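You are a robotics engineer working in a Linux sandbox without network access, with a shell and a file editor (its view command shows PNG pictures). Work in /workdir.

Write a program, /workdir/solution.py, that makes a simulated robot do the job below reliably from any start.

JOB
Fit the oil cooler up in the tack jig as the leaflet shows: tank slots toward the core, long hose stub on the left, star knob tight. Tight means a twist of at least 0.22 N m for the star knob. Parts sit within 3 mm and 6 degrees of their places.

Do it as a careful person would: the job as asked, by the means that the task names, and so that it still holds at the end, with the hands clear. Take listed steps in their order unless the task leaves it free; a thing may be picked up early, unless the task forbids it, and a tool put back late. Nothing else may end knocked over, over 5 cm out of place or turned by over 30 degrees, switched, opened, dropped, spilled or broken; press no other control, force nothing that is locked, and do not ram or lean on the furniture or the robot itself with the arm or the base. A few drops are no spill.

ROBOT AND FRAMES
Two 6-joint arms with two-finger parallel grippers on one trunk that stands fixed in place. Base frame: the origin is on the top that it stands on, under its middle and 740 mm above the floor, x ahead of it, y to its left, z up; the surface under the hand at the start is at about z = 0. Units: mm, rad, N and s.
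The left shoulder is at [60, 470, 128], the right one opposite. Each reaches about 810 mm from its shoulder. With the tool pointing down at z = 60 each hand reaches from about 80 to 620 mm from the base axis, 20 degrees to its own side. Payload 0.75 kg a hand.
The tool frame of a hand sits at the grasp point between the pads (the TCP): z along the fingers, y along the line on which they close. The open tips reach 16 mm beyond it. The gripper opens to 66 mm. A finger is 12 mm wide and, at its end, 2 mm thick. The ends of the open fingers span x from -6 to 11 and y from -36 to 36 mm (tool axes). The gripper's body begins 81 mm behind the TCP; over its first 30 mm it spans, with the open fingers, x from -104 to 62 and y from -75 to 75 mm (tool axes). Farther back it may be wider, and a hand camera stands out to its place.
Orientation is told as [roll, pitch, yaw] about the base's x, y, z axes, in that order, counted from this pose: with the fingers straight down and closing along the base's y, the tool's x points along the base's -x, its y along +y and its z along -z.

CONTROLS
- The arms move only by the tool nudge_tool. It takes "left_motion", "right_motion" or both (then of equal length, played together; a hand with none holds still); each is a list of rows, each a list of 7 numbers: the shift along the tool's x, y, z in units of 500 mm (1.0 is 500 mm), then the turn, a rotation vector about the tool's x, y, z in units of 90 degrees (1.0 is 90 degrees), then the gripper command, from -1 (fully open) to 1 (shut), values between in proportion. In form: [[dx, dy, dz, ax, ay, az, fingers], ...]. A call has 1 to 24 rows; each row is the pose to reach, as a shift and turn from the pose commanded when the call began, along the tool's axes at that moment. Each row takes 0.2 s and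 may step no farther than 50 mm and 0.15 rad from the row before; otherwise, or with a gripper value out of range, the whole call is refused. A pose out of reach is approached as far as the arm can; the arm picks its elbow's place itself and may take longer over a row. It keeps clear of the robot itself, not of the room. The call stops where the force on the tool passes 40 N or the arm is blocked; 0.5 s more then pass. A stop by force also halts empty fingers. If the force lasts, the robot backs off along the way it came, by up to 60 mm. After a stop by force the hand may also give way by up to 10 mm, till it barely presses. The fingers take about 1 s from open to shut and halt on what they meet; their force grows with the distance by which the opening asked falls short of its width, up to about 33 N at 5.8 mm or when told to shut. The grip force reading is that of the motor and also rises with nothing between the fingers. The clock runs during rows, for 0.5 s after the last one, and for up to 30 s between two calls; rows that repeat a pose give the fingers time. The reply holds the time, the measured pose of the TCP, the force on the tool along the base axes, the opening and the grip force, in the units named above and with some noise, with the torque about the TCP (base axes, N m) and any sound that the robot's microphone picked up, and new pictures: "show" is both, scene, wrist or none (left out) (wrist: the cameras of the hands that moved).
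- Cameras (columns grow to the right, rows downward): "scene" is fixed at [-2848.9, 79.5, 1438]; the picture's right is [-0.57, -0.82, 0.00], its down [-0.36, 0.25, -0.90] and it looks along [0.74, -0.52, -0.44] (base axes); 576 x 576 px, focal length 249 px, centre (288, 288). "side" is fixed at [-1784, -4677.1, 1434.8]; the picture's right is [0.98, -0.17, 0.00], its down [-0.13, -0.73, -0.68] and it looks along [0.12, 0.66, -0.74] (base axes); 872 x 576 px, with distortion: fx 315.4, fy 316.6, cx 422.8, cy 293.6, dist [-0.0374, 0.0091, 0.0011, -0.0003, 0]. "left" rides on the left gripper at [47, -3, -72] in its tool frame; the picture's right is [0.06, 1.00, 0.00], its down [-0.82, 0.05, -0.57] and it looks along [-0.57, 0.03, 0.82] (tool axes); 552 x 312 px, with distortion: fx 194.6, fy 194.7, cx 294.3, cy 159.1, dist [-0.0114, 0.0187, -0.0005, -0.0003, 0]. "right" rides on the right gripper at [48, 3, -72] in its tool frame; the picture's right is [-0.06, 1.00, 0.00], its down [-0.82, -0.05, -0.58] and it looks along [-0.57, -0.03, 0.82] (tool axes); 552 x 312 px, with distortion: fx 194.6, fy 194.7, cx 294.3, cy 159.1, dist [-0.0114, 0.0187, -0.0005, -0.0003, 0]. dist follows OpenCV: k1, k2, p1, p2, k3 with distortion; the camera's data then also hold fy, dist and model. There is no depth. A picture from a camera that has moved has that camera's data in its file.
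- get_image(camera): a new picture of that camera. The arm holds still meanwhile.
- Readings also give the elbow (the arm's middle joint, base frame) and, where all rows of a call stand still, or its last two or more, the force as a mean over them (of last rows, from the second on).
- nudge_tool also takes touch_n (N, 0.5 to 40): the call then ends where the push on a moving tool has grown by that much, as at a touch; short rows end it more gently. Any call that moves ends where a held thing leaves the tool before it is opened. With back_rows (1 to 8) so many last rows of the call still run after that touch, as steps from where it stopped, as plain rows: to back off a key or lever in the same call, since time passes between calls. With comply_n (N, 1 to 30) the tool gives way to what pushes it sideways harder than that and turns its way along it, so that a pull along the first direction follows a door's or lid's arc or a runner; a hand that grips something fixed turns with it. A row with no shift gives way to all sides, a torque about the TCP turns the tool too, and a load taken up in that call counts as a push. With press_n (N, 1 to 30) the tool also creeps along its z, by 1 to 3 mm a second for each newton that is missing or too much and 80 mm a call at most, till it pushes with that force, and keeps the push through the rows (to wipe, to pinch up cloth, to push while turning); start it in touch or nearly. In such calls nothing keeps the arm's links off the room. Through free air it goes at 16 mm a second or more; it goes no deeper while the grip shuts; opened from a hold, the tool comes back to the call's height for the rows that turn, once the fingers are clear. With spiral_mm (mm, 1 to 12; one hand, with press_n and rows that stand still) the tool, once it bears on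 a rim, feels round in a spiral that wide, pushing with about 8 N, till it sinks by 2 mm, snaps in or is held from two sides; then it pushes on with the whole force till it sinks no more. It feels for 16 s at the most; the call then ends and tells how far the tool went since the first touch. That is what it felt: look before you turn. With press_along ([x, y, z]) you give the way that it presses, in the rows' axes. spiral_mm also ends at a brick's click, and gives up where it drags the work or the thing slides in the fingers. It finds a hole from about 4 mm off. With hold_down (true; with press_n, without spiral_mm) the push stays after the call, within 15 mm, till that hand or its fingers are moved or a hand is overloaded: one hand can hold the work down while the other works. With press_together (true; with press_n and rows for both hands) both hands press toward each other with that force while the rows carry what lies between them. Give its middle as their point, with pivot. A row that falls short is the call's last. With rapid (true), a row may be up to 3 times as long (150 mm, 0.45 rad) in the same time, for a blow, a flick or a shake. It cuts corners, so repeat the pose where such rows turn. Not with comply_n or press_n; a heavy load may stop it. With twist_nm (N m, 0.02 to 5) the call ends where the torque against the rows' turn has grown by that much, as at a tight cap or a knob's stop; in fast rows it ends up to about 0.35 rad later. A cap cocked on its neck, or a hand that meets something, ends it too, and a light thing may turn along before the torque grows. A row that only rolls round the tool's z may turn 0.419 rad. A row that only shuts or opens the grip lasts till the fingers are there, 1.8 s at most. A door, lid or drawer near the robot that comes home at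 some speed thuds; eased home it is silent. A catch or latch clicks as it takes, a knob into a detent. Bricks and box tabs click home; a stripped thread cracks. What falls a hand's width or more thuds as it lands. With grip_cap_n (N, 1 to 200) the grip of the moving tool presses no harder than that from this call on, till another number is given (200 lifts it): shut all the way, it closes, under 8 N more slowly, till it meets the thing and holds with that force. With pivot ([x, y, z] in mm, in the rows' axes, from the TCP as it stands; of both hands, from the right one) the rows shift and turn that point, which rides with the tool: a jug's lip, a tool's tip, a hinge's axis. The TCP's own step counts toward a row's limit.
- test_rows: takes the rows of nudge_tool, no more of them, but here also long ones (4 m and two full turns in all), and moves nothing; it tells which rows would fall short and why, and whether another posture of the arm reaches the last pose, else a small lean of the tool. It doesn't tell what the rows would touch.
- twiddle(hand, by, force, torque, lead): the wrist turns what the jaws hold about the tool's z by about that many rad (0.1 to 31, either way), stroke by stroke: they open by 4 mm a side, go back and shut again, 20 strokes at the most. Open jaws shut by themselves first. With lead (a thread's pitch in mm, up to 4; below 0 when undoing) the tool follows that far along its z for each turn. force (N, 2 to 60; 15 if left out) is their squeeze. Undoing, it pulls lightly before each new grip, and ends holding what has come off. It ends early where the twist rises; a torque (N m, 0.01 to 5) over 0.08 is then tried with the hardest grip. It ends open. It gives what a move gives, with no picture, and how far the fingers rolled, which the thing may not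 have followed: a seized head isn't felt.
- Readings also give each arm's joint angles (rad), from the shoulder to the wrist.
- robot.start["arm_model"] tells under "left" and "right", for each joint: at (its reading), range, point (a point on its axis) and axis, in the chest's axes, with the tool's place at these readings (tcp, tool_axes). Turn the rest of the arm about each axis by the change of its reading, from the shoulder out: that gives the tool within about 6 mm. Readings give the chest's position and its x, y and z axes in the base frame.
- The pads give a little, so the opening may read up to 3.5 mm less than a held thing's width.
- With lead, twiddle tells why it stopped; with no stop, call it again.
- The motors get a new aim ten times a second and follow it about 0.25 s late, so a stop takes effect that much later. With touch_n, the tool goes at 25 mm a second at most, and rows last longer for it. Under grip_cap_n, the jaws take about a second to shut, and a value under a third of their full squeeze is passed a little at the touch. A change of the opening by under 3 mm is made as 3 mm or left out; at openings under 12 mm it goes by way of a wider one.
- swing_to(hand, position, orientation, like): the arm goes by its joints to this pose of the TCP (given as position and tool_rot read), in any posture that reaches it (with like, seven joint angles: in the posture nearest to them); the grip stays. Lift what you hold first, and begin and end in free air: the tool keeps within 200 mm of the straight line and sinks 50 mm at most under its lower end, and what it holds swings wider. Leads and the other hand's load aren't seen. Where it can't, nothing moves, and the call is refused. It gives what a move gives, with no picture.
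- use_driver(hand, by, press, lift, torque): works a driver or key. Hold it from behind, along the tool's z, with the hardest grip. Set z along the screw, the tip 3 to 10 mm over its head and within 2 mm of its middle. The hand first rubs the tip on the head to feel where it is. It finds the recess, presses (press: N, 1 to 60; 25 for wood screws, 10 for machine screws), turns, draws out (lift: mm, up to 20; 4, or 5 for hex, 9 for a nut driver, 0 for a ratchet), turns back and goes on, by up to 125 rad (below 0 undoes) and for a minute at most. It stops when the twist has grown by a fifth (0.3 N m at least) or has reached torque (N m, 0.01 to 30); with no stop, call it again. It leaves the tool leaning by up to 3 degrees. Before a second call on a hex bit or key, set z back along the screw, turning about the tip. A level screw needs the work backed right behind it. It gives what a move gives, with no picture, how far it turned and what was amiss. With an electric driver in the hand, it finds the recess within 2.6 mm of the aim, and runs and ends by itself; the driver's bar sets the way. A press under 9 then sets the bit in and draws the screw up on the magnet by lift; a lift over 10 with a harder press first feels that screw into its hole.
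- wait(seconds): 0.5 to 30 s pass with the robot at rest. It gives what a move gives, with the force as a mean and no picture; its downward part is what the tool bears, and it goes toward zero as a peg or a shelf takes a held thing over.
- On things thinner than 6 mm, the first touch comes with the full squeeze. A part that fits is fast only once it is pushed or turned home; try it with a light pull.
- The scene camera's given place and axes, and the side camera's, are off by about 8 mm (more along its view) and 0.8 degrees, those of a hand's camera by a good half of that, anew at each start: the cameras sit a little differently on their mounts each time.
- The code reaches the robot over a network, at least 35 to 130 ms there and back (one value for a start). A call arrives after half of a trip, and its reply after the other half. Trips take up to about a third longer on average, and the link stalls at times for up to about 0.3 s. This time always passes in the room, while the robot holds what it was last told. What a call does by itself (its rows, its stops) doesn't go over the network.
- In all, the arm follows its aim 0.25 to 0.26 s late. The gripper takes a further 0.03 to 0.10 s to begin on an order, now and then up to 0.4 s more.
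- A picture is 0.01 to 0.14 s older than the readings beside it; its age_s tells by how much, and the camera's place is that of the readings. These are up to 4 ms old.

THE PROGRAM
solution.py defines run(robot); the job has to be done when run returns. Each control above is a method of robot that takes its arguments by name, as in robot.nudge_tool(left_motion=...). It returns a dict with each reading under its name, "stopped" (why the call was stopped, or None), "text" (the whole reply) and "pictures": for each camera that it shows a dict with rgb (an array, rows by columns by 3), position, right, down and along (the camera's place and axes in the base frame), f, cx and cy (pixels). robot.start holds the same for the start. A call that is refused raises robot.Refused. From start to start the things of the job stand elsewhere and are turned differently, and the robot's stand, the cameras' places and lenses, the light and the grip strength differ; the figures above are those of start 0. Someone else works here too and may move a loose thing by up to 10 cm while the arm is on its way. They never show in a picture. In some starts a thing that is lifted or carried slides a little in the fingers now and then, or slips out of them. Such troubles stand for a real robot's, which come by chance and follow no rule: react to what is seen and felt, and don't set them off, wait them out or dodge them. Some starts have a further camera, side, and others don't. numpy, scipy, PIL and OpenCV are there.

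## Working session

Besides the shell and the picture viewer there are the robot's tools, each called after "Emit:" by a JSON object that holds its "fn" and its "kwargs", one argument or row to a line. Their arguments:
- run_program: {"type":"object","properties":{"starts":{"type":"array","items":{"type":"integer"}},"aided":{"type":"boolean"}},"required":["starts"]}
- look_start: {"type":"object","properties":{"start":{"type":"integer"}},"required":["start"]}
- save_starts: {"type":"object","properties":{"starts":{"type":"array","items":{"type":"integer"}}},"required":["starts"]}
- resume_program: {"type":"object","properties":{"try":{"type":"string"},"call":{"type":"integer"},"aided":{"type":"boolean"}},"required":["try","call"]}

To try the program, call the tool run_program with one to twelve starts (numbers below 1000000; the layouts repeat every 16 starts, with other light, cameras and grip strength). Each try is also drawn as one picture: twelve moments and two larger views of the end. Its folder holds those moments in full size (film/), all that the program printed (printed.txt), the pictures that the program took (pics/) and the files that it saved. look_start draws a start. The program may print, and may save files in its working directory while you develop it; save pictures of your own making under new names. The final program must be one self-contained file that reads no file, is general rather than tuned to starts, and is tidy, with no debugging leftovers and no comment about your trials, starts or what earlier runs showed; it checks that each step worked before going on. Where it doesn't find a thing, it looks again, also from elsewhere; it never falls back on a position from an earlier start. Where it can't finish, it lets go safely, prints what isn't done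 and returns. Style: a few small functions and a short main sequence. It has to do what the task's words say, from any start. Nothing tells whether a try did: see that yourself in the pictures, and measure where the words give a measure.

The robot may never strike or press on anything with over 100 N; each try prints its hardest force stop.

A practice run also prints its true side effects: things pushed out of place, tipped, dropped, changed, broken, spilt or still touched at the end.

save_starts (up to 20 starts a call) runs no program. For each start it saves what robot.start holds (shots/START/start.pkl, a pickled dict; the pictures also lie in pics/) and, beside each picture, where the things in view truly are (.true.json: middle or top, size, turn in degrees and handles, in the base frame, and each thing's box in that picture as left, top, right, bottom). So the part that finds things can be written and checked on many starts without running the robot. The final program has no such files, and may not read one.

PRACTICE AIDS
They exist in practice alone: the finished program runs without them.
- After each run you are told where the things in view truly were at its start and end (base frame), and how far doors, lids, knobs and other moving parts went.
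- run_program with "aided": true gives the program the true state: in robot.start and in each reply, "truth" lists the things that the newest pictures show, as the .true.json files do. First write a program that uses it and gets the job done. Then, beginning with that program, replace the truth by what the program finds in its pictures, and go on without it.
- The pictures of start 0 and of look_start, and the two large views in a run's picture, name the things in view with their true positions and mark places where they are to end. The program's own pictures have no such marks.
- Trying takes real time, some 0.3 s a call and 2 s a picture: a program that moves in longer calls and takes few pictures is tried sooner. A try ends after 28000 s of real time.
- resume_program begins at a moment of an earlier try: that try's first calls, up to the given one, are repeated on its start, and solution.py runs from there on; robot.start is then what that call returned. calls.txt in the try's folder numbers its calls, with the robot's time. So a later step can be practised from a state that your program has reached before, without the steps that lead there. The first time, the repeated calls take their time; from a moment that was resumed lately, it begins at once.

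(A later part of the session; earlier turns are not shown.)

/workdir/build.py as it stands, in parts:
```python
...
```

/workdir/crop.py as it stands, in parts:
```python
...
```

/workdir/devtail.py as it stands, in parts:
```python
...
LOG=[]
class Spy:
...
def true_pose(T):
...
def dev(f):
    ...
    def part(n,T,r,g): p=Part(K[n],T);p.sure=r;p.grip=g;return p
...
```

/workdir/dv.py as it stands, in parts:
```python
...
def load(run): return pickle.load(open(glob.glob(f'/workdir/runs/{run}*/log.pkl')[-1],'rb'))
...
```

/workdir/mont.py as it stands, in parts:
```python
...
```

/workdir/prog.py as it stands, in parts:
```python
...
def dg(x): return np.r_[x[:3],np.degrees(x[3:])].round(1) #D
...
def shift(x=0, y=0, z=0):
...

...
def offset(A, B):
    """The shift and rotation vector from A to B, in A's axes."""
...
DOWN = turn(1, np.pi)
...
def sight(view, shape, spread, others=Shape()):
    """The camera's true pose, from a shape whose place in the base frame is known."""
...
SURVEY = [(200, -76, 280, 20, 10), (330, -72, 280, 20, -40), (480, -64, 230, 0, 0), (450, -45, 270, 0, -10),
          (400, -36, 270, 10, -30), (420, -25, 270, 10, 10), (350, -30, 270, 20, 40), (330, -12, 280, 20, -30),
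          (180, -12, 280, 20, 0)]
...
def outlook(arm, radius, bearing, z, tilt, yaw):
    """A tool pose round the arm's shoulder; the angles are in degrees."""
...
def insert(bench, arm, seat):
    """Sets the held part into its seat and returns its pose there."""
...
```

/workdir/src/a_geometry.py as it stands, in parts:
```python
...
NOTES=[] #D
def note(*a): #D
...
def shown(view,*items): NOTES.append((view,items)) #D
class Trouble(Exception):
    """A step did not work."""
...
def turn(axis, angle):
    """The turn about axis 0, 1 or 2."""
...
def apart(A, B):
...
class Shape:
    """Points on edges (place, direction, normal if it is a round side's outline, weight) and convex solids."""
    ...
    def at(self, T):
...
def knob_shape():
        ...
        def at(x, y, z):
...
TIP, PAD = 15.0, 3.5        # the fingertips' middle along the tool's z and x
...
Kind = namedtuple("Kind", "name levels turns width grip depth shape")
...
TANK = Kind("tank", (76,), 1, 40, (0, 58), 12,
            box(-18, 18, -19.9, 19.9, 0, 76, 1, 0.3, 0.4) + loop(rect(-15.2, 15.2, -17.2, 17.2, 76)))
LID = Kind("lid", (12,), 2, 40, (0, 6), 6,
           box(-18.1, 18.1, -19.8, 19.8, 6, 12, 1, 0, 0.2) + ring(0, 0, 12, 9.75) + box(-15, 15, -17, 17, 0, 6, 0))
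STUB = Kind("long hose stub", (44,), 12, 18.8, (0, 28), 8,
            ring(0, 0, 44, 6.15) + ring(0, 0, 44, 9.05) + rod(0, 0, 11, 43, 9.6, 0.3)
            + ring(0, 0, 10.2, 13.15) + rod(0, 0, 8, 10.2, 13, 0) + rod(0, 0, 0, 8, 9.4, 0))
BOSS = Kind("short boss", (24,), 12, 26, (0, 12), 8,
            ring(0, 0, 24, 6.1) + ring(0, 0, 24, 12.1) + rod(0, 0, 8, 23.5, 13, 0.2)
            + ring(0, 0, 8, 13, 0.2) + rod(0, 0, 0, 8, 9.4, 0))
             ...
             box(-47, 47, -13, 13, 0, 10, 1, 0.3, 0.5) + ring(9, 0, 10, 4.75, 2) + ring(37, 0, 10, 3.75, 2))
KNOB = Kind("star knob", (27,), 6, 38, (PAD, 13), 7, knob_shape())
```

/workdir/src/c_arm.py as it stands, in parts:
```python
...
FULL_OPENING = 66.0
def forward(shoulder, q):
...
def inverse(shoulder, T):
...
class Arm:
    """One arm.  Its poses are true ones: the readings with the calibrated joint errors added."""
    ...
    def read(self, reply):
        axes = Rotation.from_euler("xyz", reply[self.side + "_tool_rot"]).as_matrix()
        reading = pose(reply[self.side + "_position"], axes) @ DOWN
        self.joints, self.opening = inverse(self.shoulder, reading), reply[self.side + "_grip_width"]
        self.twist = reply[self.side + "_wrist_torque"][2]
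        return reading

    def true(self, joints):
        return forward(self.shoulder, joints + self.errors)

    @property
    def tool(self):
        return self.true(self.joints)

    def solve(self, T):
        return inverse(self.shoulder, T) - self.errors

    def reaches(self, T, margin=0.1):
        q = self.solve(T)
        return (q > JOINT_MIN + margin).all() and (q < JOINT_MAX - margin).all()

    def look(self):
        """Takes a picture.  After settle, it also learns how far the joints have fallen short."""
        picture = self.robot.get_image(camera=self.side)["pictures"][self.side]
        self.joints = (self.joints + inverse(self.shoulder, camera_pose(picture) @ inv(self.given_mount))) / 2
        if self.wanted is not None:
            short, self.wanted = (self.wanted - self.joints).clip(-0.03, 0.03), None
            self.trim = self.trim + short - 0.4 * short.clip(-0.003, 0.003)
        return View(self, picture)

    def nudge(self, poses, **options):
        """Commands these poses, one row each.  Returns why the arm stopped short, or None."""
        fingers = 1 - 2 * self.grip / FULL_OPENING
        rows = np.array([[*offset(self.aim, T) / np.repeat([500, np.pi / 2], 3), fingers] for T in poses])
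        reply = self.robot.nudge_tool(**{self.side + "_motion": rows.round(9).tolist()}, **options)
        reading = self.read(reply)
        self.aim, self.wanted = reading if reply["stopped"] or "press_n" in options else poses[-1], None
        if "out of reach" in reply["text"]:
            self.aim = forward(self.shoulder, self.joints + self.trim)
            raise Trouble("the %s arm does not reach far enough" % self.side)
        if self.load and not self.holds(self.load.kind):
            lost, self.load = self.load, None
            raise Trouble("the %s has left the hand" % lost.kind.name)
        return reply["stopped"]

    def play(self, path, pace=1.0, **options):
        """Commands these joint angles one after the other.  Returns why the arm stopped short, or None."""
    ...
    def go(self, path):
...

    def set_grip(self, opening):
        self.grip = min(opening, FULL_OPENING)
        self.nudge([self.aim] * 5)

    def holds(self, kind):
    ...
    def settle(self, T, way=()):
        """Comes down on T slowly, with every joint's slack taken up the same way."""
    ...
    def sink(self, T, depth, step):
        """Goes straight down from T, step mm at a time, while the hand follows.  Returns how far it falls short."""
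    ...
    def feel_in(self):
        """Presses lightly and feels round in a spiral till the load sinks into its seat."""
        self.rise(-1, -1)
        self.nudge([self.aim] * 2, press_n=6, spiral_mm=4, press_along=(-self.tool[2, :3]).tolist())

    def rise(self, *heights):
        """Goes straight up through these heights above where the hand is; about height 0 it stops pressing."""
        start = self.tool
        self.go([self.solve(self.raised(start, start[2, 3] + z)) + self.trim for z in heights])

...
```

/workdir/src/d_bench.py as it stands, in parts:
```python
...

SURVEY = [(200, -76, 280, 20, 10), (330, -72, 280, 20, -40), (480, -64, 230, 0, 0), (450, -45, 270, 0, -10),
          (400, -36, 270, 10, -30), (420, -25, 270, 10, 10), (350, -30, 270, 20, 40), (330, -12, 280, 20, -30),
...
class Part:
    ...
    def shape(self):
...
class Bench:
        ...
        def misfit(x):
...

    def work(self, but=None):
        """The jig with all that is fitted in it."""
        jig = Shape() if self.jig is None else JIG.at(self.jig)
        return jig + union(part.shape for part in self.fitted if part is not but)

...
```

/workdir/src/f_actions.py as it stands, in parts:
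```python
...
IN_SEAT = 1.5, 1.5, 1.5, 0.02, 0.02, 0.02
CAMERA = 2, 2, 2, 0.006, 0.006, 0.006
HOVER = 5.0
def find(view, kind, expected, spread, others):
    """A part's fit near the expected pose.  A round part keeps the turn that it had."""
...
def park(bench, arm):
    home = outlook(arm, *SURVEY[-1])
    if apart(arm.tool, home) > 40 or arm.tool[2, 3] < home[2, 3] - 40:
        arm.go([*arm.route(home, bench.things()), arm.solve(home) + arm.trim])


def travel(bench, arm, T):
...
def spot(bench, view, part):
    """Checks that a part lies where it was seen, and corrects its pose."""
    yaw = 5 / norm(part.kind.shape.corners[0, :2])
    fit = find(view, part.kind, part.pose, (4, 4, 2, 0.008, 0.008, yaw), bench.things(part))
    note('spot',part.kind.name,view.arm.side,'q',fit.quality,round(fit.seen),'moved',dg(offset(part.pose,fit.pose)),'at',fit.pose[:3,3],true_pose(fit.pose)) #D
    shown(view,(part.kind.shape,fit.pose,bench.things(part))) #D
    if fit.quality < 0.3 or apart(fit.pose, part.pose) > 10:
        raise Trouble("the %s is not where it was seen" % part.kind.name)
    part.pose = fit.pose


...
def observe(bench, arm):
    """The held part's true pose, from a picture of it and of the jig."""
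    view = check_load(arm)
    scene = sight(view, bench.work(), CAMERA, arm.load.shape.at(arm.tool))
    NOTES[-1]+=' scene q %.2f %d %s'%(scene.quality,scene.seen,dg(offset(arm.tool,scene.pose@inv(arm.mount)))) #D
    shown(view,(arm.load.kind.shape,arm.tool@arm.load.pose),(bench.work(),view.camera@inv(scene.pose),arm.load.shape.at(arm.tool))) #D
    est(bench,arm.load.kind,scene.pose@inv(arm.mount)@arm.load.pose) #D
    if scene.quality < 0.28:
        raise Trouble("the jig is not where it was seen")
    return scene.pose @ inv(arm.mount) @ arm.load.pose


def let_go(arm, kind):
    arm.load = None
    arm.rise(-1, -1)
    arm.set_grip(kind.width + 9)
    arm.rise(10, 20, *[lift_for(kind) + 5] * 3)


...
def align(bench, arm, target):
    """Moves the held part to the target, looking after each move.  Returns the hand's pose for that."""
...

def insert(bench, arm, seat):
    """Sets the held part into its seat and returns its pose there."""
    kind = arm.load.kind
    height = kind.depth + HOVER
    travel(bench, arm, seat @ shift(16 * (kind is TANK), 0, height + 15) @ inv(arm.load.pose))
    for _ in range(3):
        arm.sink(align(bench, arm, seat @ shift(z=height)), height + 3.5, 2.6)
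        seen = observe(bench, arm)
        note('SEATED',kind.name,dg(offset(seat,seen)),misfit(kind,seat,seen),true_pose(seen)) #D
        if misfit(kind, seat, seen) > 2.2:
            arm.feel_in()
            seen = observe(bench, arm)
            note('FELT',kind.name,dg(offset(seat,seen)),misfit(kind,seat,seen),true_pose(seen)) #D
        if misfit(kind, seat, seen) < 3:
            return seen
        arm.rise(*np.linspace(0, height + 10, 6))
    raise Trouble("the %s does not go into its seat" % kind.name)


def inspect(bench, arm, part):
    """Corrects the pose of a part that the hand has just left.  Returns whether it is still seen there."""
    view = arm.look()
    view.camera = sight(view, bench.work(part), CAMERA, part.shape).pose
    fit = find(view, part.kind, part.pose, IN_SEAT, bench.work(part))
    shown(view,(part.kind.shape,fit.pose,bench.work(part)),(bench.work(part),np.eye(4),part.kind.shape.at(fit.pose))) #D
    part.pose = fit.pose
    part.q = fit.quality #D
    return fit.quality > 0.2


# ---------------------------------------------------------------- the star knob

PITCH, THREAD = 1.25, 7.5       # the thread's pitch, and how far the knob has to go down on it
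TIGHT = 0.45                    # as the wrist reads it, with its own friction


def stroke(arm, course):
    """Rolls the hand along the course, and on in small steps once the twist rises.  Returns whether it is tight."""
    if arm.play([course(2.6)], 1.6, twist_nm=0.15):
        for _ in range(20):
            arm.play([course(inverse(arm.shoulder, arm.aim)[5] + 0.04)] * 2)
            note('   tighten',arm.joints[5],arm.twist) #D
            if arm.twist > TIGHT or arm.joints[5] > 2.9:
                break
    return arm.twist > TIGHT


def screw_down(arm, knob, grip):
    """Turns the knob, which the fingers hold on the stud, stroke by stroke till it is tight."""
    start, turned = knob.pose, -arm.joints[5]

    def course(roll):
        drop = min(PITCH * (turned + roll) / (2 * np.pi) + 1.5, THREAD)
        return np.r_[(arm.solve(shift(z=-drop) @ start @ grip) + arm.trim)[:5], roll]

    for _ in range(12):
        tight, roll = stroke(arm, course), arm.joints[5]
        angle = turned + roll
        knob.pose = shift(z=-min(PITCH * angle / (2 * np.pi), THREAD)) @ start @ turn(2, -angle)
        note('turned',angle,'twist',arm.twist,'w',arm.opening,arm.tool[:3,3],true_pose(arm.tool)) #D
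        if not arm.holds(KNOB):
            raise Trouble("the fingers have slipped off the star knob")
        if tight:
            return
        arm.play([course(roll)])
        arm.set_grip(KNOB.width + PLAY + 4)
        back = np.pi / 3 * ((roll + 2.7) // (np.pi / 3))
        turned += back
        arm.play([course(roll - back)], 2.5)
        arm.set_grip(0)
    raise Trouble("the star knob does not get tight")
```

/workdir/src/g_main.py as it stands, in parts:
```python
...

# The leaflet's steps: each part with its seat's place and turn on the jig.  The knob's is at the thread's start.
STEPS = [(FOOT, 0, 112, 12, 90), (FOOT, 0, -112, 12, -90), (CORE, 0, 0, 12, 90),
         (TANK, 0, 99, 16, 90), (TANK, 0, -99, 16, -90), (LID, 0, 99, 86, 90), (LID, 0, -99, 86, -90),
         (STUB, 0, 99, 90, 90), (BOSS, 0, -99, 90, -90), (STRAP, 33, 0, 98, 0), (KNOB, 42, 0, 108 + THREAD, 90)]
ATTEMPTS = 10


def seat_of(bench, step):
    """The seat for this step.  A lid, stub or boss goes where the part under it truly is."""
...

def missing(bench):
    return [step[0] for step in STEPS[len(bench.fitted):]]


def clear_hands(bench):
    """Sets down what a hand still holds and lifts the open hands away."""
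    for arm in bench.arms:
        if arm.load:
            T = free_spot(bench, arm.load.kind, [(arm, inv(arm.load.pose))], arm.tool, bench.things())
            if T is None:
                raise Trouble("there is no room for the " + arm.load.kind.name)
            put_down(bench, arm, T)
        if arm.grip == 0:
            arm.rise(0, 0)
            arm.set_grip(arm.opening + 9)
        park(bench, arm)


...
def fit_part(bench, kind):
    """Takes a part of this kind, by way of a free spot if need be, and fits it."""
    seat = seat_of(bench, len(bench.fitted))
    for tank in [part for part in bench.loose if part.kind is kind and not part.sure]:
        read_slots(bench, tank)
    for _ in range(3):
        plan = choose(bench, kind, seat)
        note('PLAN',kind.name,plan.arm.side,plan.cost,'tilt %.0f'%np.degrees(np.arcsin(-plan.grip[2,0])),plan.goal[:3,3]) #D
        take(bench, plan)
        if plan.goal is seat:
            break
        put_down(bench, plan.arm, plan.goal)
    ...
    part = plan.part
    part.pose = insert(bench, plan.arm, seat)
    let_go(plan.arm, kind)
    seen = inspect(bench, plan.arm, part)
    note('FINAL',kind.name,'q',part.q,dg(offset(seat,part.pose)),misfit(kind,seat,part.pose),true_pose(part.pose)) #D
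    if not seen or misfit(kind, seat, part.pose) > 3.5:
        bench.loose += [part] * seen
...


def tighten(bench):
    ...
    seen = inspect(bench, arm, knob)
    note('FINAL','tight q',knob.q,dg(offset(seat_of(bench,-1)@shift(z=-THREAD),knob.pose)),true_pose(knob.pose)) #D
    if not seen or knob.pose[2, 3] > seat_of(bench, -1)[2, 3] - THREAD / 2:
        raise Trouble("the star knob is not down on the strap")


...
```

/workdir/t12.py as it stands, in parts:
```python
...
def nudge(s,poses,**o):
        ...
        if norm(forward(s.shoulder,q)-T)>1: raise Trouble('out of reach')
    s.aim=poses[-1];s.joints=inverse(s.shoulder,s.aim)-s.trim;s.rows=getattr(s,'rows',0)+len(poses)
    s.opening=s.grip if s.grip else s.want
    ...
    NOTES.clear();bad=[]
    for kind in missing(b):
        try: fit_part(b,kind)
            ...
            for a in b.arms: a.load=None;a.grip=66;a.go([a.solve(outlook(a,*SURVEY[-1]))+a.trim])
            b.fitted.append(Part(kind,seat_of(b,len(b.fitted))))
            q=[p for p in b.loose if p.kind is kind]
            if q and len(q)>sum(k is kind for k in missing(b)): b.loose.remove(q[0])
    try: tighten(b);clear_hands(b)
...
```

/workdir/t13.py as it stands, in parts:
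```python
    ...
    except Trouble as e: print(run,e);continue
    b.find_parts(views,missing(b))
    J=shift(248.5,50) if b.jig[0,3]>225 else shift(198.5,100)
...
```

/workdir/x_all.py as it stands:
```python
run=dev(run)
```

```bash
cd /workdir && python3 - <<'E'
p='src/c_arm.py';s=open(p).read()
s=s.replace('''        self.twist = reply[self.side + "_wrist_torque"][2]
''','''        self.twist, self.elbow = reply[self.side + "_wrist_torque"][2], reply[self.side + "_joint angles"][3]
''')
s=s.replace('''        self.aim, self.wanted = reading if reply["stopped"] or "press_n" in options else poses[-1], None
''','''        self.aim, self.wanted = reading if reply["stopped"] else poses[-1], None
''')
s=s.replace('''    def set_grip(self, opening):
        self.grip = min(opening, FULL_OPENING)
        self.nudge([self.aim] * 5)
''','''    def swing(self, q):
        """Commands these joint angles outright, whatever the command and the posture were."""
        T = forward(self.shoulder, q)
        angles = Rotation.from_matrix((T @ DOWN)[:3, :3]).as_euler("xyz")
        self.reply=reply=self.robot.swing_to(hand=self.side, position=T[:3, 3].tolist(), orientation=angles.tolist(),
                                      like=np.insert(q, 2, 0).tolist())
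        reading = self.read(reply)
        self.aim = reading if reply["stopped"] else T

    def relax(self):
        """Commands the hand to where it is, so that it neither presses nor creeps on."""
        self.go([self.joints + self.trim])

    def set_grip(self, opening):
        self.relax()
        self.grip = min(opening, FULL_OPENING)
        self.nudge([self.aim] * 5)
''')
s=s.replace('''        self.rise(-1, -1)
        self.nudge([self.aim] * 2, press_n=6, spiral_mm=4, press_along=(-self.tool[2, :3]).tolist())
''','''        self.relax()
        self.nudge([self.aim] * 2, press_n=6, spiral_mm=4, press_along=(-self.tool[2, :3]).tolist())
        self.swing(self.joints + self.trim)
''')
s=s.replace('''above where the hand is; about height 0 it stops pressing."""''','''above where the hand is."""''')
open(p,'w').write(s)
E
cat > x_sw.py <<'E'
def exp(robot):
    side=SIDE;a=Arm.__new__(Arm);a.robot,a.side,a.sign=robot,side,1 if side=='left' else -1
    a.shoulder=np.array([60.,470*a.sign,128]);a.errors=np.zeros(6);a.trim=TRIM;a.grip=GRIP;a.load=None;a.aim=a.read(robot.start)
    def show(w): print(w,'t',LOG[-1][2]['t'],a.tool[:3,3].round(1),'cmd-q',((inverse(a.shoulder,a.aim)-a.joints)*1000).round(),a.elbow,a.opening,LOG[-1][2][side+'_ft_force'],LOG[-1][2]['stopped'])
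    show('start')
    a.swing(a.joints+a.trim if side=='left' else a.solve(outlook(a,*SURVEY[-1]))+a.trim);show('swing');print(a.reply['text'][-400:] if 0 else [l for l in a.reply['text'].split('\n') if not l.startswith(('left_','right_','truth','chest'))])
    a.rise(5,10,20,30,30);show('rise')
    T=shift(60,60,0)@a.tool
    for i in range(2):
        a.settle(T);a.look();show('settle');print(dg(offset(T,a.tool)),(a.trim*1000).round())
run=dev(exp)
E
(echo "SIDE='left';GRIP=0;TRIM=np.array([-1,1,-4,3,9,-5])/1000"; cat x_sw.py) > tmp/x.py; python3 build.py tmp/x.py; python3 crop.py 019_start13 180 420 20 220 2 443 v443 464 v464
```

```text
(no output)
```

Emit:
{"fn": "resume_program", "kwargs": {
  "try": "019_start13",
  "call": 211,
  "aided": true
}}

```text
start 13: the program ran to its end; ended at 447 s after 4 calls; force stops 0; side effects: fu tank0 is still touched; fu lid0 is still touched; picture: runs/020_start13/film.png
truly, at the start (base frame, mm): small core middle [383.0, 350.0, 43.0], turned 177.0 degrees; hold-down strap middle [429.0, -98.0, 5.0], turned -164.0 degrees; slotted tank middle [282.0, 261.0, 38.0], turned -51.0 degrees; tank lid middle [486.0, 189.0, 6.0], turned 128.0 degrees; foot plate middle [339.0, -257.0, 8.0], turned 2.0 degrees; slotted tank middle [456.0, -312.0, 38.0], turned -79.0 degrees; tank lid middle [390.0, 52.0, 6.0], turned -84.0 degrees; short threaded boss middle [310.0, -186.0, 12.0], turned 22.0 degrees; star knob middle [378.0, -354.0, 14.0], turned -76.0 degrees; tack jig middle [271.0, 50.0, 61.0], turned -90.0 degrees; leaflet middle [688.0, 94.0, 133.0], turned -79.0 degrees
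truly, at the end (base frame, mm): small core middle [249.0, 49.0, 55.0], turned 90.0 degrees; hold-down strap middle [429.0, -98.0, 5.0], turned -164.0 degrees; foot plate middle [247.0, 162.0, 20.0], turned 89.0 degrees; slotted tank middle [310.0, 217.0, 64.0], turned 92.0 degrees; tank lid middle [313.0, 217.0, 105.0], turned -88.0 degrees; foot plate middle [248.0, -62.0, 20.0], turned -90.0 degrees; slotted tank middle [247.0, -49.0, 54.0], turned -90.0 degrees; tank lid middle [390.0, 52.0, 6.0], turned -84.0 degrees; long hose stub middle [89.0, 167.0, 22.0], turned -105.0 degrees; short threaded boss middle [310.0, -186.0, 12.0], turned 22.0 degrees; star knob middle [378.0, -354.0, 14.0], turned -76.0 degrees; tack jig middle [271.0, 50.0, 61.0], turned -90.0 degrees; wide fin middle [247.0, -495.0, 5.0], turned -90.0 degrees; wide fin middle [332.0, -495.0, 5.0], turned -90.0 degrees; narrow fin middle [407.0, -495.0, 5.0], turned -90.0 degrees; long bar middle [460.0, -495.0, 5.0], turned -90.0 degrees
start t 441.6 [257.1 146.  108.5] cmd-q [0. 0. 0. 0. 0. 0.] 1.841 39.1 [4.0, -5.9, 8.1] None
swing t 442.4 [256.6 146.5 108.5] cmd-q [ 1.  1. -4. -0.  6. -4.] 1.841 39.1 [-1.1, 0.9, 5.5] None
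['t: 442.4']
rise t 444.1 [255.  150.7 123.5] cmd-q [ -2. -27. -19.   1.   9.  -4.] 1.792 39.1 [0.2, 0.4, -4.7] None
Traceback (most recent call last):
  File "solution.py", line 1253, in run
    try: f(Spy(robot))
         ~^^^^^^^^^^^^
  File "solution.py", line 1284, in exp
    a.settle(T);a.look();show('settle');print(dg(offset(T,a.tool)),(a.trim*1000).round())
                ~~~~~~^^
  File "solution.py", line 501, in look
    self.joints = (self.joints + inverse(self.shoulder, camera_pose(picture) @ inv(self.given_mount))) / 2
                                                                                   ^^^^^^^^^^^^^^^^
AttributeError: 'Arm' object has no attribute 'given_mount'
t None calls 5 cpu 2
```

View /workdir/tmp/m.png

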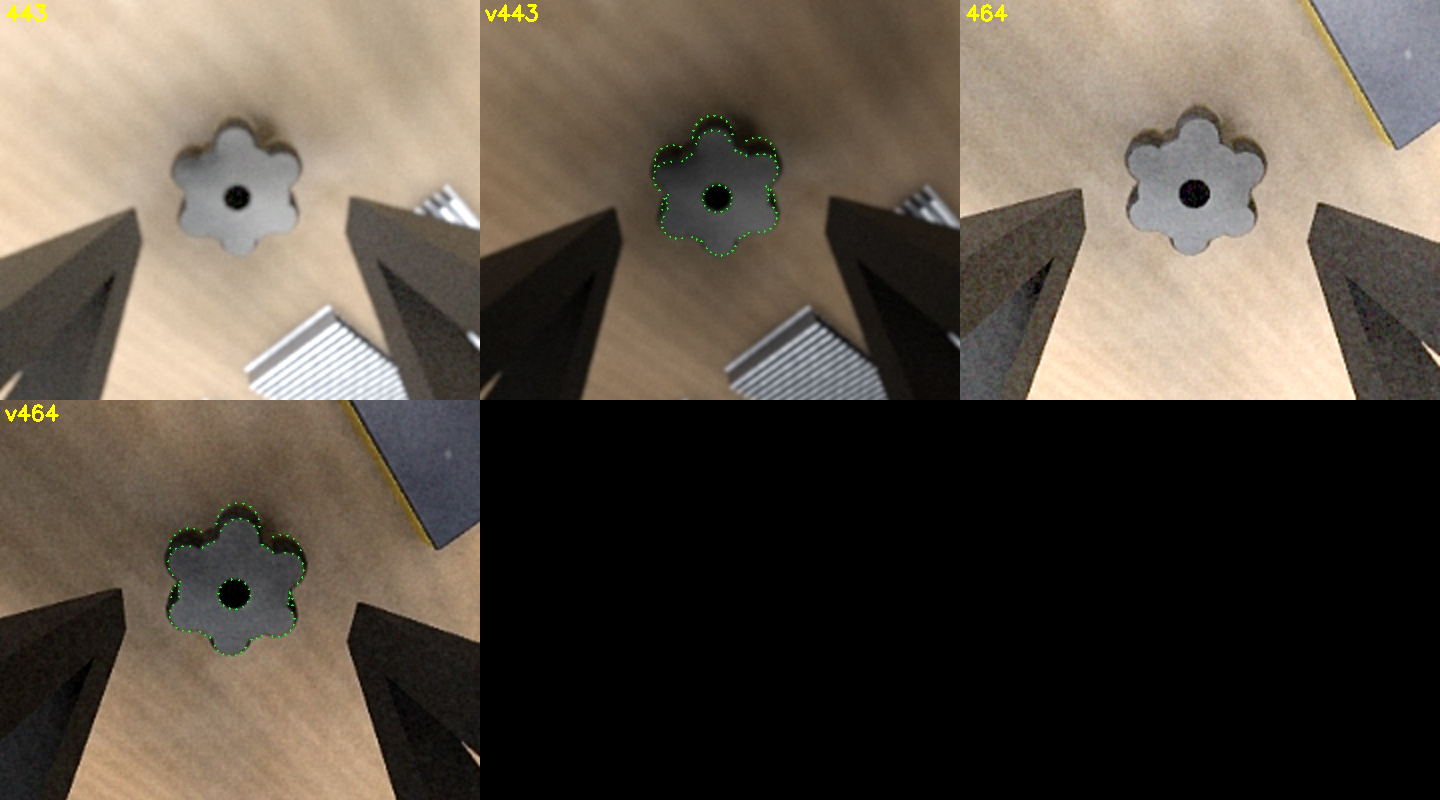

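```bash
cd /workdir && python3 - <<'E'
from dv import *
import glob
log=load('020')
for n,k,o in log[1:]:
    print(n,o.get('left_position'),k.get('position'))
E
sed -i 's/a.settle(T);a.look();/a.settle(T);/' x_sw.py; (echo "SIDE='right';GRIP=66;TRIM=-SAG"; cat x_sw.py) > tmp/x.py; python3 build.py tmp/x.py
```

```text
swing_to [256.6, 146.5, 108.5] [256.93019606988264, 146.57352092974682, 109.18940568439871]
nudge_tool [255.0, 150.7, 123.5] None
nudge_tool [314.6, 214.0, 116.8] None
get_image None None
```

Emit:
{"fn": "resume_program", "kwargs": {
  "try": "019_start11",
  "call": 1,
  "aided": true
}}

```text
start 11: the program ran to its end; ended at 11 s after 4 calls; force stops 0; side effects: none; picture: runs/021_start11/film.png
truly, at the start (base frame, mm): small core middle [547.0, 292.0, 43.0], turned 63.0 degrees; hold-down strap middle [508.0, -13.0, 5.0], turned 100.0 degrees; foot plate middle [426.0, 281.0, 8.0], turned -11.0 degrees; slotted tank middle [254.0, 278.0, 38.0], turned -70.0 degrees; tank lid middle [169.0, 293.0, 6.0], turned 109.0 degrees; foot plate middle [48.0, -140.0, 8.0], turned 21.0 degrees; slotted tank middle [293.0, -166.0, 38.0], turned -41.0 degrees; tank lid middle [423.0, 39.0, 6.0], turned -169.0 degrees; long hose stub middle [201.0, 452.0, 22.0], turned -125.0 degrees; short threaded boss middle [366.0, -217.0, 12.0], turned -66.0 degrees; star knob middle [427.0, -315.0, 14.0], turned 136.0 degrees; tack jig middle [271.0, 50.0, 61.0], turned -90.0 degrees
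truly, at the end (base frame, mm): small core middle [547.0, 292.0, 43.0], turned 63.0 degrees; hold-down strap middle [508.0, -13.0, 5.0], turned 100.0 degrees; foot plate middle [426.0, 281.0, 8.0], turned -11.0 degrees; slotted tank middle [254.0, 278.0, 38.0], turned -70.0 degrees; tank lid middle [169.0, 293.0, 6.0], turned 109.0 degrees; foot plate middle [48.0, -140.0, 8.0], turned 21.0 degrees; slotted tank middle [293.0, -166.0, 38.0], turned -41.0 degrees; tank lid middle [423.0, 39.0, 6.0], turned -169.0 degrees; long hose stub middle [201.0, 452.0, 22.0], turned -125.0 degrees; short threaded boss middle [366.0, -217.0, 12.0], turned -66.0 degrees; star knob middle [427.0, -315.0, 14.0], turned 136.0 degrees; wide fin middle [332.0, -495.0, 5.0], turned -90.0 degrees; wide fin middle [247.0, -495.0, 5.0], turned -90.0 degrees; narrow fin middle [407.0, -495.0, 5.0], turned -90.0 degrees; long bar middle [460.0, -495.0, 5.0], turned -90.0 degrees; long bar middle [505.0, -495.0, 5.0], turned -90.0 degrees
start t 2.3 [289.8  11.4 200.8] cmd-q [0. 0. 0. 0. 0. 0.] 0.136 66.0 [0.0, -1.1, -0.5] None
swing t 5.0 [ 234.5 -431.6  280.4] cmd-q [ -7. -12. -11.  -0.  -1.  -7.] 1.805 66.0 [1.7, 0.9, -0.9] None
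['t: 5.0', 'head pan, tilt: [0.178, 1.012]']
rise t 6.6 [ 231.4 -432.3  311.4] cmd-q [ -0.   0. -16.   0.   5.   1.] 1.696 66.0 [-2.7, -0.8, -3.5] None
settle t 9.0 [ 291.9 -373.4  313.2] cmd-q [  4. -23.   2.   1.  -3.  -3.] 1.461 66.0 [4.8, 1.0, 4.3] None
[ 0.3 -1.2 -1.8  0.1 -0.7  0.2] [ -0. -17.  -8.  -0.  -0.  -0.]
settle t 11.2 [ 291.7 -373.5  313.3] cmd-q [  4. -23.   3.   1.  -5.   2.] 1.461 66.0 [5.2, 2.6, 3.9] None
[ 0.6 -1.2 -1.8  0.1 -0.6 -0.1] [ -0. -17.  -8.  -0.  -0.  -0.]
t 11.2 calls 5 cpu 1
```

```bash
cd /workdir && python3 - <<'E'
def sub(p,*pairs):
    s=open(p).read()
    for a,b in zip(pairs[::2],pairs[1::2]):
        assert s.count(a)==1,(p,a,s.count(a))
        s=s.replace(a,b)
    open(p,'w').write(s)
sub('src/a_geometry.py','LID = Kind("lid", (12,), 2, 40, (0, 6), 6,','LID = Kind("lid", (12,), 2, 40, (0, 8), 6,',
'KNOB = Kind("star knob", (27,), 6, 38, (PAD, 13), 7, knob_shape())\n','KNOB = Kind("star knob", (27,), 6, 38, (PAD, 13), 7, knob_shape())\nSTACKED = LID, STUB, BOSS       # these sit in another part, which can shift and rock\n')
sub('src/c_arm.py','self.reply=reply=self.robot.swing_to(hand=self.side, position=T[:3, 3].tolist(), orientation=angles.tolist(),\n                                      like',
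'reply = self.robot.swing_to(hand=self.side, position=T[:3, 3].tolist(), orientation=angles.tolist(),\n                                    like',
'''    def solve(self, T):''','''    @property
    def cargo(self):
        return self.load.shape.at(self.tool) if self.load else Shape()

    def solve(self, T):''')
sub('src/f_actions.py','''    if apart(arm.tool, home) > 40 or''','''    if arm.elbow < 0.3:
        arm.swing(arm.solve(home) + arm.trim)       # an arm that is stretched out straight may bend the wrong way
    elif apart(arm.tool, home) > 40 or''',
'fit.quality < 0.3 or apart','fit.quality < 0.24 or apart',
'CAMERA, arm.load.shape.at(arm.tool))\n    NOTES','CAMERA, arm.cargo)\n    NOTES',
'''    arm.rise(-1, -1)
''','')
s=open('src/f_actions.py').read()
a=s.index('def insert(');b=s.index('def inspect(');c=s.index('# ---------------------------------------------------------------- the star knob')
s=s[:a]+'''def inspect(bench, arm, part):
    """Corrects the pose of a part in the jig that lies under the hand.  Returns whether it is seen there."""
    view = arm.look()
    view.camera = sight(view, bench.work(part), CAMERA, part.shape + arm.cargo).pose
    fit = find(view, part.kind, part.pose, IN_SEAT, bench.work(part) + arm.cargo)
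    shown(view,(part.kind.shape,fit.pose,bench.work(part)+arm.cargo),(bench.work(part),np.eye(4),part.kind.shape.at(fit.pose)+arm.cargo)) #D
    if arm.load: note('  below',part.kind.name,fit.quality,round(fit.seen),dg(offset(part.pose,fit.pose))) #D
    part.pose = fit.pose
    part.q = fit.quality #D
    return fit.quality > 0.2


def insert(bench, arm):
    """Sets the held part into the next seat and returns its pose there."""
    kind = arm.load.kind
    height = kind.depth + HOVER
    for _ in range(3):
        travel(bench, arm, bench.seat() @ shift(16 * (kind is TANK), 0, height + 15) @ inv(arm.load.pose))
        if kind in STACKED:
            inspect(bench, arm, bench.fitted[-2])
        seat = bench.seat()
        arm.sink(align(bench, arm, seat @ shift(z=height)), height + 3.5, 2.6)
        seen = observe(bench, arm)
        note('SEATED',kind.name,dg(offset(seat,seen)),misfit(kind,seat,seen),true_pose(seen)) #D
        if misfit(kind, seat, seen) > 2.2 and kind not in STACKED:
            arm.feel_in()
            seen = observe(bench, arm)
            note('FELT',kind.name,dg(offset(seat,seen)),misfit(kind,seat,seen),true_pose(seen)) #D
        if misfit(kind, seat, seen) < 3:
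            return seen
        arm.rise(*np.linspace(0, height + 10, 6))
    raise Trouble("the %s does not go into its seat" % kind.name)


'''+s[c:]
s=s.replace("        arm.play([course(roll)])\n","")
s=s.replace('''PITCH, THREAD = 1.25, 7.5       # the thread's pitch, and how far the knob has to go down on it
''','')
open('src/f_actions.py','w').write(s)

s=open('src/g_main.py').read()
a=s.index("# The leaflet's steps");b=s.index('ATTEMPTS = 10');steps=s[a:b]
c=s.index('def clear_hands')
s=s[:a]+'ATTEMPTS = 10\n\n\n'+s[c:]
s=s.replace('missing(bench)','bench.missing').replace('seat_of(bench, len(bench.fitted))','bench.seat()').replace('insert(bench, plan.arm, seat)','insert(bench, plan.arm)')
s=s.replace("            arm.rise(0, 0)\n","")
s=s.replace("seat_of(bench,-1)","bench.seat(-1)").replace("seat_of(bench, -1)","bench.seat(-1)")
s=s.replace("    let_go(plan.arm, kind)\n","    let_go(plan.arm, kind)\n    seat = bench.seat() #D\n").replace("if not seen or misfit(kind, seat, part.pose) > 3.5","if not seen or misfit(kind, bench.seat(), part.pose) > 3.5")
open('src/g_main.py','w').write(s)
sub('src/d_bench.py','SURVEY = [',steps.replace("# The leaflet's steps","PITCH, THREAD = 1.25, 7.5       # the stud's pitch, and how far the knob has to go down on it\n\n# The leaflet's steps")+'\n# The places from which each hand looks at the table, as outlook takes them.  It rests at the last one.\nSURVEY = [',
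'''    def work(self, but=None):''','''    @property
    def missing(self):
        return [step[0] for step in STEPS[len(self.fitted):]]

    def seat(self, step=None):
        """The seat for this step, or for the next one.  A lid keeps a little away from the core's edge."""
        step = len(self.fitted) if step is None else step
        kind, x, y, z, yaw = STEPS[step]
        seat = self.jig @ shift(x, y, z) @ turn(2, np.radians(yaw))
        if kind in STACKED:
            below = self.fitted[step - 2]
            seat[:2, 3] = (below.pose @ shift(z=below.kind.levels[-1]))[:2, 3]
        return seat @ shift(0.6 * (kind is LID))

    def work(self, but=None):''')
sub('t12.py',"for kind in missing(b):","for kind in b.missing:","seat_of(b,len(b.fitted))","b.seat()","for k in missing(b)","for k in b.missing","s.aim=poses[-1];","s.elbow=1;s.aim=poses[-1];")
sub('t13.py',"missing(b)","b.missing")
E
python3 build.py; export OMP_NUM_THREADS=1 OPENBLAS_NUM_THREADS=1; python3 t12.py 1 1 11
```

```text
1 0 relays 1 maxcost 58.21 tight routes 0 zmax 245 rows 1287 8s
11 0 relays 2 maxcost 74.09 tight routes 2 zmax 245 rows 1479 8s
```

```bash
cd /workdir && python3 build.py x_all.py
```

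```text
(no output)
```

Emit:
{"fn": "run_program", "kwargs": {
  "starts": [11,14,16,19,28,25],
  "aided": true
}}

```text
start 11: the program ran to its end; ended at 804 s after 396 calls; force stops 0; side effects: none; picture: runs/022_start11/film.png
truly, at the start (base frame, mm): small core middle [547.0, 292.0, 43.0], turned 63.0 degrees; hold-down strap middle [508.0, -13.0, 5.0], turned 100.0 degrees; foot plate middle [426.0, 281.0, 8.0], turned -11.0 degrees; slotted tank middle [254.0, 278.0, 38.0], turned -70.0 degrees; tank lid middle [169.0, 293.0, 6.0], turned 109.0 degrees; foot plate middle [48.0, -140.0, 8.0], turned 21.0 degrees; slotted tank middle [293.0, -166.0, 38.0], turned -41.0 degrees; tank lid middle [423.0, 39.0, 6.0], turned -169.0 degrees; long hose stub middle [201.0, 452.0, 22.0], turned -125.0 degrees; short threaded boss middle [366.0, -217.0, 12.0], turned -66.0 degrees; star knob middle [427.0, -315.0, 14.0], turned 136.0 degrees; tack jig middle [271.0, 50.0, 61.0], turned -90.0 degrees
truly, at the end (base frame, mm): small core middle [248.0, 50.0, 55.0], turned 90.0 degrees; hold-down strap middle [281.0, 50.0, 103.0], turned -90.0 degrees; foot plate middle [248.0, 162.0, 20.0], turned 91.0 degrees; slotted tank middle [249.0, 149.0, 54.0], turned 91.0 degrees; tank lid middle [249.0, 149.0, 92.0], turned 91.0 degrees; foot plate middle [248.0, -61.0, 20.0], turned -90.0 degrees; slotted tank middle [248.0, -49.0, 54.0], turned -90.0 degrees; tank lid middle [248.0, -49.0, 92.0], turned -90.0 degrees; long hose stub middle [250.0, 149.0, 112.0], turned 145.0 degrees; short threaded boss middle [247.0, -49.0, 102.0], turned -8.0 degrees; star knob middle [290.0, 51.0, 122.0], turned 166.0 degrees; wide fin middle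 [247.0, -495.0, 5.0], turned -90.0 degrees; wide fin middle [332.0, -495.0, 5.0], turned -90.0 degrees; narrow fin middle [407.0, -495.0, 5.0], turned -90.0 degrees; long bar middle [460.0, -495.0, 5.0], turned -90.0 degrees; long bar middle [505.0, -495.0, 5.0], turned -90.0 degrees
The oil cooler is fitted up and the star knob is tight.
t 803.8 calls 397 cpu 154

start 14: the program ran to its end; ended at 852 s after 420 calls; force stops 0; side effects: none; picture: runs/022_start14/film.png
truly, at the start (base frame, mm): small core middle [527.0, 447.0, 43.0], turned 136.0 degrees; hold-down strap middle [385.0, -4.0, 5.0], turned 160.0 degrees; slotted tank middle [292.0, 249.0, 38.0], turned 4.0 degrees; tank lid middle [446.0, 140.0, 6.0], turned -159.0 degrees; foot plate middle [488.0, -72.0, 8.0], turned 47.0 degrees; slotted tank middle [336.0, -215.0, 38.0], turned 39.0 degrees; tank lid middle [422.0, -195.0, 6.0], turned 62.0 degrees; short threaded boss middle [258.0, -156.0, 12.0], turned 92.0 degrees; star knob middle [306.0, -292.0, 14.0], turned -173.0 degrees; tack jig middle [271.0, 50.0, 61.0], turned -90.0 degrees; leaflet middle [690.0, 24.0, 133.0], turned -91.0 degrees
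truly, at the end (base frame, mm): small core middle [249.0, 50.0, 55.0], turned 90.0 degrees; hold-down strap middle [281.0, 51.0, 103.0], turned -90.0 degrees; slotted tank middle [249.0, 148.0, 54.0], turned 91.0 degrees; foot plate middle [248.0, -62.0, 20.0], turned -90.0 degrees; slotted tank middle [248.0, -49.0, 54.0], turned -90.0 degrees; tank lid middle [247.0, -49.0, 92.0], turned 90.0 degrees; star knob middle [290.0, 50.0, 122.0], turned -175.0 degrees; wide fin middle [247.0, -495.0, 5.0], turned -90.0 degrees; wide fin middle [332.0, -495.0, 5.0], turned -90.0 degrees; narrow fin middle [407.0, -495.0, 5.0], turned -90.0 degrees; long bar middle [460.0, -495.0, 5.0], turned -90.0 degrees; long bar middle [505.0, -495.0, 5.0], turned -90.0 degrees; brazing fixture middle [260.0, -730.0, 47.0], turned -90.0 degrees
The oil cooler is fitted up and the star knob is tight.
t 852.1 calls 421 cpu 152

start 16: the program ran to its end; ended at 915 s after 454 calls; force stops 0; side effects: none; picture: runs/022_start16/film.png
truly, at the start (base frame, mm): small core middle [516.0, 384.0, 43.0], turned 76.0 degrees; hold-down strap middle [471.0, -207.0, 5.0], turned -119.0 degrees; foot plate middle [246.0, 264.0, 8.0], turned 83.0 degrees; slotted tank middle [428.0, 387.0, 38.0], turned -21.0 degrees; tank lid middle [481.0, 98.0, 6.0], turned 107.0 degrees; slotted tank middle [342.0, -149.0, 38.0], turned 43.0 degrees; tank lid middle [413.0, -71.0, 6.0], turned -164.0 degrees; long hose stub middle [261.0, 409.0, 22.0], turned 125.0 degrees; star knob middle [261.0, -250.0, 14.0], turned -150.0 degrees; tack jig middle [271.0, 50.0, 61.0], turned -90.0 degrees; leaflet middle [701.0, 68.0, 133.0], turned -89.0 degrees
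truly, at the end (base frame, mm): small core middle [248.0, 51.0, 55.0], turned -90.0 degrees; hold-down strap middle [280.0, 51.0, 103.0], turned -90.0 degrees; foot plate middle [248.0, 163.0, 20.0], turned 90.0 degrees; slotted tank middle [249.0, 150.0, 54.0], turned 90.0 degrees; tank lid middle [249.0, 149.0, 92.0], turned -90.0 degrees; foot plate middle [248.0, -61.0, 20.0], turned -90.0 degrees; slotted tank middle [247.0, -48.0, 54.0], turned -90.0 degrees; tank lid middle [247.0, -48.0, 92.0], turned -90.0 degrees; long hose stub middle [249.0, 149.0, 112.0], turned 65.0 degrees; short threaded boss middle [246.0, -49.0, 102.0], turned -50.0 degrees; star knob middle [290.0, 51.0, 122.0], turned -60.0 degrees; wide fin middle [247.0, -495.0, 5.0], turned -90.0 degrees; wide fin middle [332.0, -495.0, 5.0], turned -90.0 degrees; narrow fin middle [407.0, -495.0, 5.0], turned -90.0 degrees; long bar middle [460.0, -495.0, 5.0], turned -90.0 degrees; long bar middle [505.0, -495.0, 5.0], turned -90.0 degrees
Trouble: the fingers do not get down beside the lid.
The oil cooler is fitted up and the star knob is tight.
t 915.1 calls 455 cpu 185

start 19: the program ran to its end; ended at 1073 s after 607 calls; force stops 0; side effects: none; picture: runs/022_start19/film.png
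truly, at the start (base frame, mm): small core middle [506.0, 381.0, 43.0], turned -18.0 degrees; hold-down strap middle [487.0, -15.0, 5.0], turned -34.0 degrees; foot plate middle [429.0, 204.0, 8.0], turned 148.0 degrees; slotted tank middle [343.0, 335.0, 38.0], turned 81.0 degrees; foot plate middle [426.0, -154.0, 8.0], turned 172.0 degrees; slotted tank middle [310.0, -160.0, 38.0], turned -135.0 degrees; tank lid middle [432.0, 94.0, 6.0], turned 138.0 degrees; short threaded boss middle [446.0, -237.0, 12.0], turned -129.0 degrees; star knob middle [200.0, -169.0, 14.0], turned 125.0 degrees; tack jig middle [271.0, 50.0, 61.0], turned -90.0 degrees; leaflet middle [711.0, -5.0, 133.0], turned -90.0 degrees
truly, at the end (base frame, mm): small core middle [248.0, 51.0, 55.0], turned -90.0 degrees; hold-down strap middle [350.0, 61.0, 11.0], turned 0.0 degrees; slotted tank middle [248.0, 149.0, 54.0], turned 90.0 degrees; slotted tank middle [248.0, -48.0, 54.0], turned -90.0 degrees; star knob middle [200.0, -169.0, 14.0], turned 125.0 degrees; wide fin middle [247.0, -495.0, 5.0], turned -90.0 degrees; wide fin middle [332.0, -495.0, 5.0], turned -90.0 degrees; narrow fin middle [407.0, -495.0, 5.0], turned -90.0 degrees; long bar middle [460.0, -495.0, 5.0], turned -90.0 degrees; long bar middle [505.0, -495.0, 5.0], turned -90.0 degrees; brazing fixture middle [260.0, -730.0, 47.0], turned -90.0 degrees; graphite block middle [423.0, -730.0, 5.0], turned -90.0 degrees
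Trouble: the foot plate is not where it was seen.
Trouble: the strap has left the hand.
Trouble: no hand can take the strap.
Trouble: no hand can take the strap.
Trouble: no hand can take the strap.
Trouble: no hand can take the strap.
Trouble: no hand can take the strap.
Trouble: no hand can take the strap.
Trouble: no hand can take the strap.
Trouble: no hand can take the strap.
Not done: fitting the strap, fitting the star knob, tightening the star knob.
t None calls 608 cpu 282

start 28: the program ran to its end; ended at 830 s after 413 calls; force stops 0; side effects: none; picture: runs/022_start28/film.png
truly, at the start (base frame, mm): small core middle [557.0, 333.0, 43.0], turned -3.0 degrees; hold-down strap middle [323.0, -206.0, 5.0], turned 65.0 degrees; slotted tank middle [404.0, 401.0, 38.0], turned 134.0 degrees; tank lid middle [347.0, 262.0, 6.0], turned -87.0 degrees; foot plate middle [306.0, -356.0, 8.0], turned 3.0 degrees; slotted tank middle [450.0, -290.0, 38.0], turned -35.0 degrees; tank lid middle [382.0, -126.0, 6.0], turned 28.0 degrees; star knob middle [417.0, -200.0, 14.0], turned 59.0 degrees; tack jig middle [271.0, 50.0, 61.0], turned -90.0 degrees; leaflet middle [719.0, 5.0, 133.0], turned -94.0 degrees
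truly, at the end (base frame, mm): small core middle [247.0, 51.0, 55.0], turned 90.0 degrees; hold-down strap middle [280.0, 51.0, 103.0], turned -90.0 degrees; slotted tank middle [248.0, 150.0, 54.0], turned 90.0 degrees; tank lid middle [249.0, 150.0, 92.0], turned -90.0 degrees; foot plate middle [248.0, -61.0, 20.0], turned -90.0 degrees; slotted tank middle [248.0, -48.0, 54.0], turned -90.0 degrees; tank lid middle [247.0, -48.0, 92.0], turned 90.0 degrees; long hose stub middle [249.0, 149.0, 112.0], turned -143.0 degrees; short threaded boss middle [247.0, -49.0, 102.0], turned 66.0 degrees; star knob middle [290.0, 51.0, 122.0], turned 124.0 degrees; wide fin middle [247.0, -495.0, 5.0], turned -90.0 degrees; wide fin middle [332.0, -495.0, 5.0], turned -90.0 degrees; narrow fin middle [407.0, -495.0, 5.0], turned -90.0 degrees; long bar middle [460.0, -495.0, 5.0], turned -90.0 degrees; short bar middle [355.0, -685.0, 5.0], turned 0.0 degrees; long bar middle [505.0, -495.0, 5.0], turned -90.0 degrees
Trouble: the short boss is not where it was seen.
The oil cooler is fitted up and the star knob is tight.
t 830.2 calls 414 cpu 174

start 25: the program ran to its end; ended at 1027 s after 516 calls; force stops 0; side effects: none; picture: runs/022_start25/film.png
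truly, at the start (base frame, mm): small core middle [511.0, 368.0, 43.0], turned 76.0 degrees; hold-down strap middle [327.0, -168.0, 5.0], turned -68.0 degrees; foot plate middle [367.0, 208.0, 8.0], turned 16.0 degrees; slotted tank middle [340.0, 425.0, 38.0], turned -22.0 degrees; tank lid middle [363.0, 21.0, 6.0], turned -52.0 degrees; foot plate middle [482.0, -29.0, 8.0], turned -59.0 degrees; slotted tank middle [361.0, -80.0, 38.0], turned -153.0 degrees; short threaded boss middle [275.0, -93.0, 12.0], turned 94.0 degrees; star knob middle [290.0, -280.0, 14.0], turned 149.0 degrees; tack jig middle [221.0, 100.0, 61.0], turned -90.0 degrees; leaflet middle [675.0, 78.0, 133.0], turned -89.0 degrees
truly, at the end (base frame, mm): small core middle [199.0, 100.0, 55.0], turned -90.0 degrees; hold-down strap middle [232.0, 100.0, 103.0], turned -90.0 degrees; slotted tank middle [199.0, 198.0, 54.0], turned 91.0 degrees; tank lid middle [199.0, 199.0, 92.0], turned -89.0 degrees; foot plate middle [198.0, -12.0, 20.0], turned -90.0 degrees; slotted tank middle [198.0, 1.0, 54.0], turned -90.0 degrees; tank lid middle [197.0, 2.0, 92.0], turned -90.0 degrees; long hose stub middle [200.0, 199.0, 112.0], turned 119.0 degrees; short threaded boss middle [197.0, 2.0, 102.0], turned 90.0 degrees; star knob middle [240.0, 100.0, 122.0], turned -74.0 degrees; wide fin middle [197.0, -445.0, 5.0], turned -90.0 degrees; wide fin middle [282.0, -445.0, 5.0], turned -90.0 degrees; narrow fin middle [357.0, -445.0, 5.0], turned -90.0 degrees; long bar middle [410.0, -445.0, 5.0], turned -90.0 degrees; short bar middle [305.0, -635.0, 5.0], turned 0.0 degrees; long bar middle [455.0, -445.0, 5.0], turned -90.0 degrees
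Trouble: the foot plate has left the hand.
Trouble: the lid has left the hand.
The oil cooler is fitted up and the star knob is tight.
t 1026.6 calls 517 cpu 232
```

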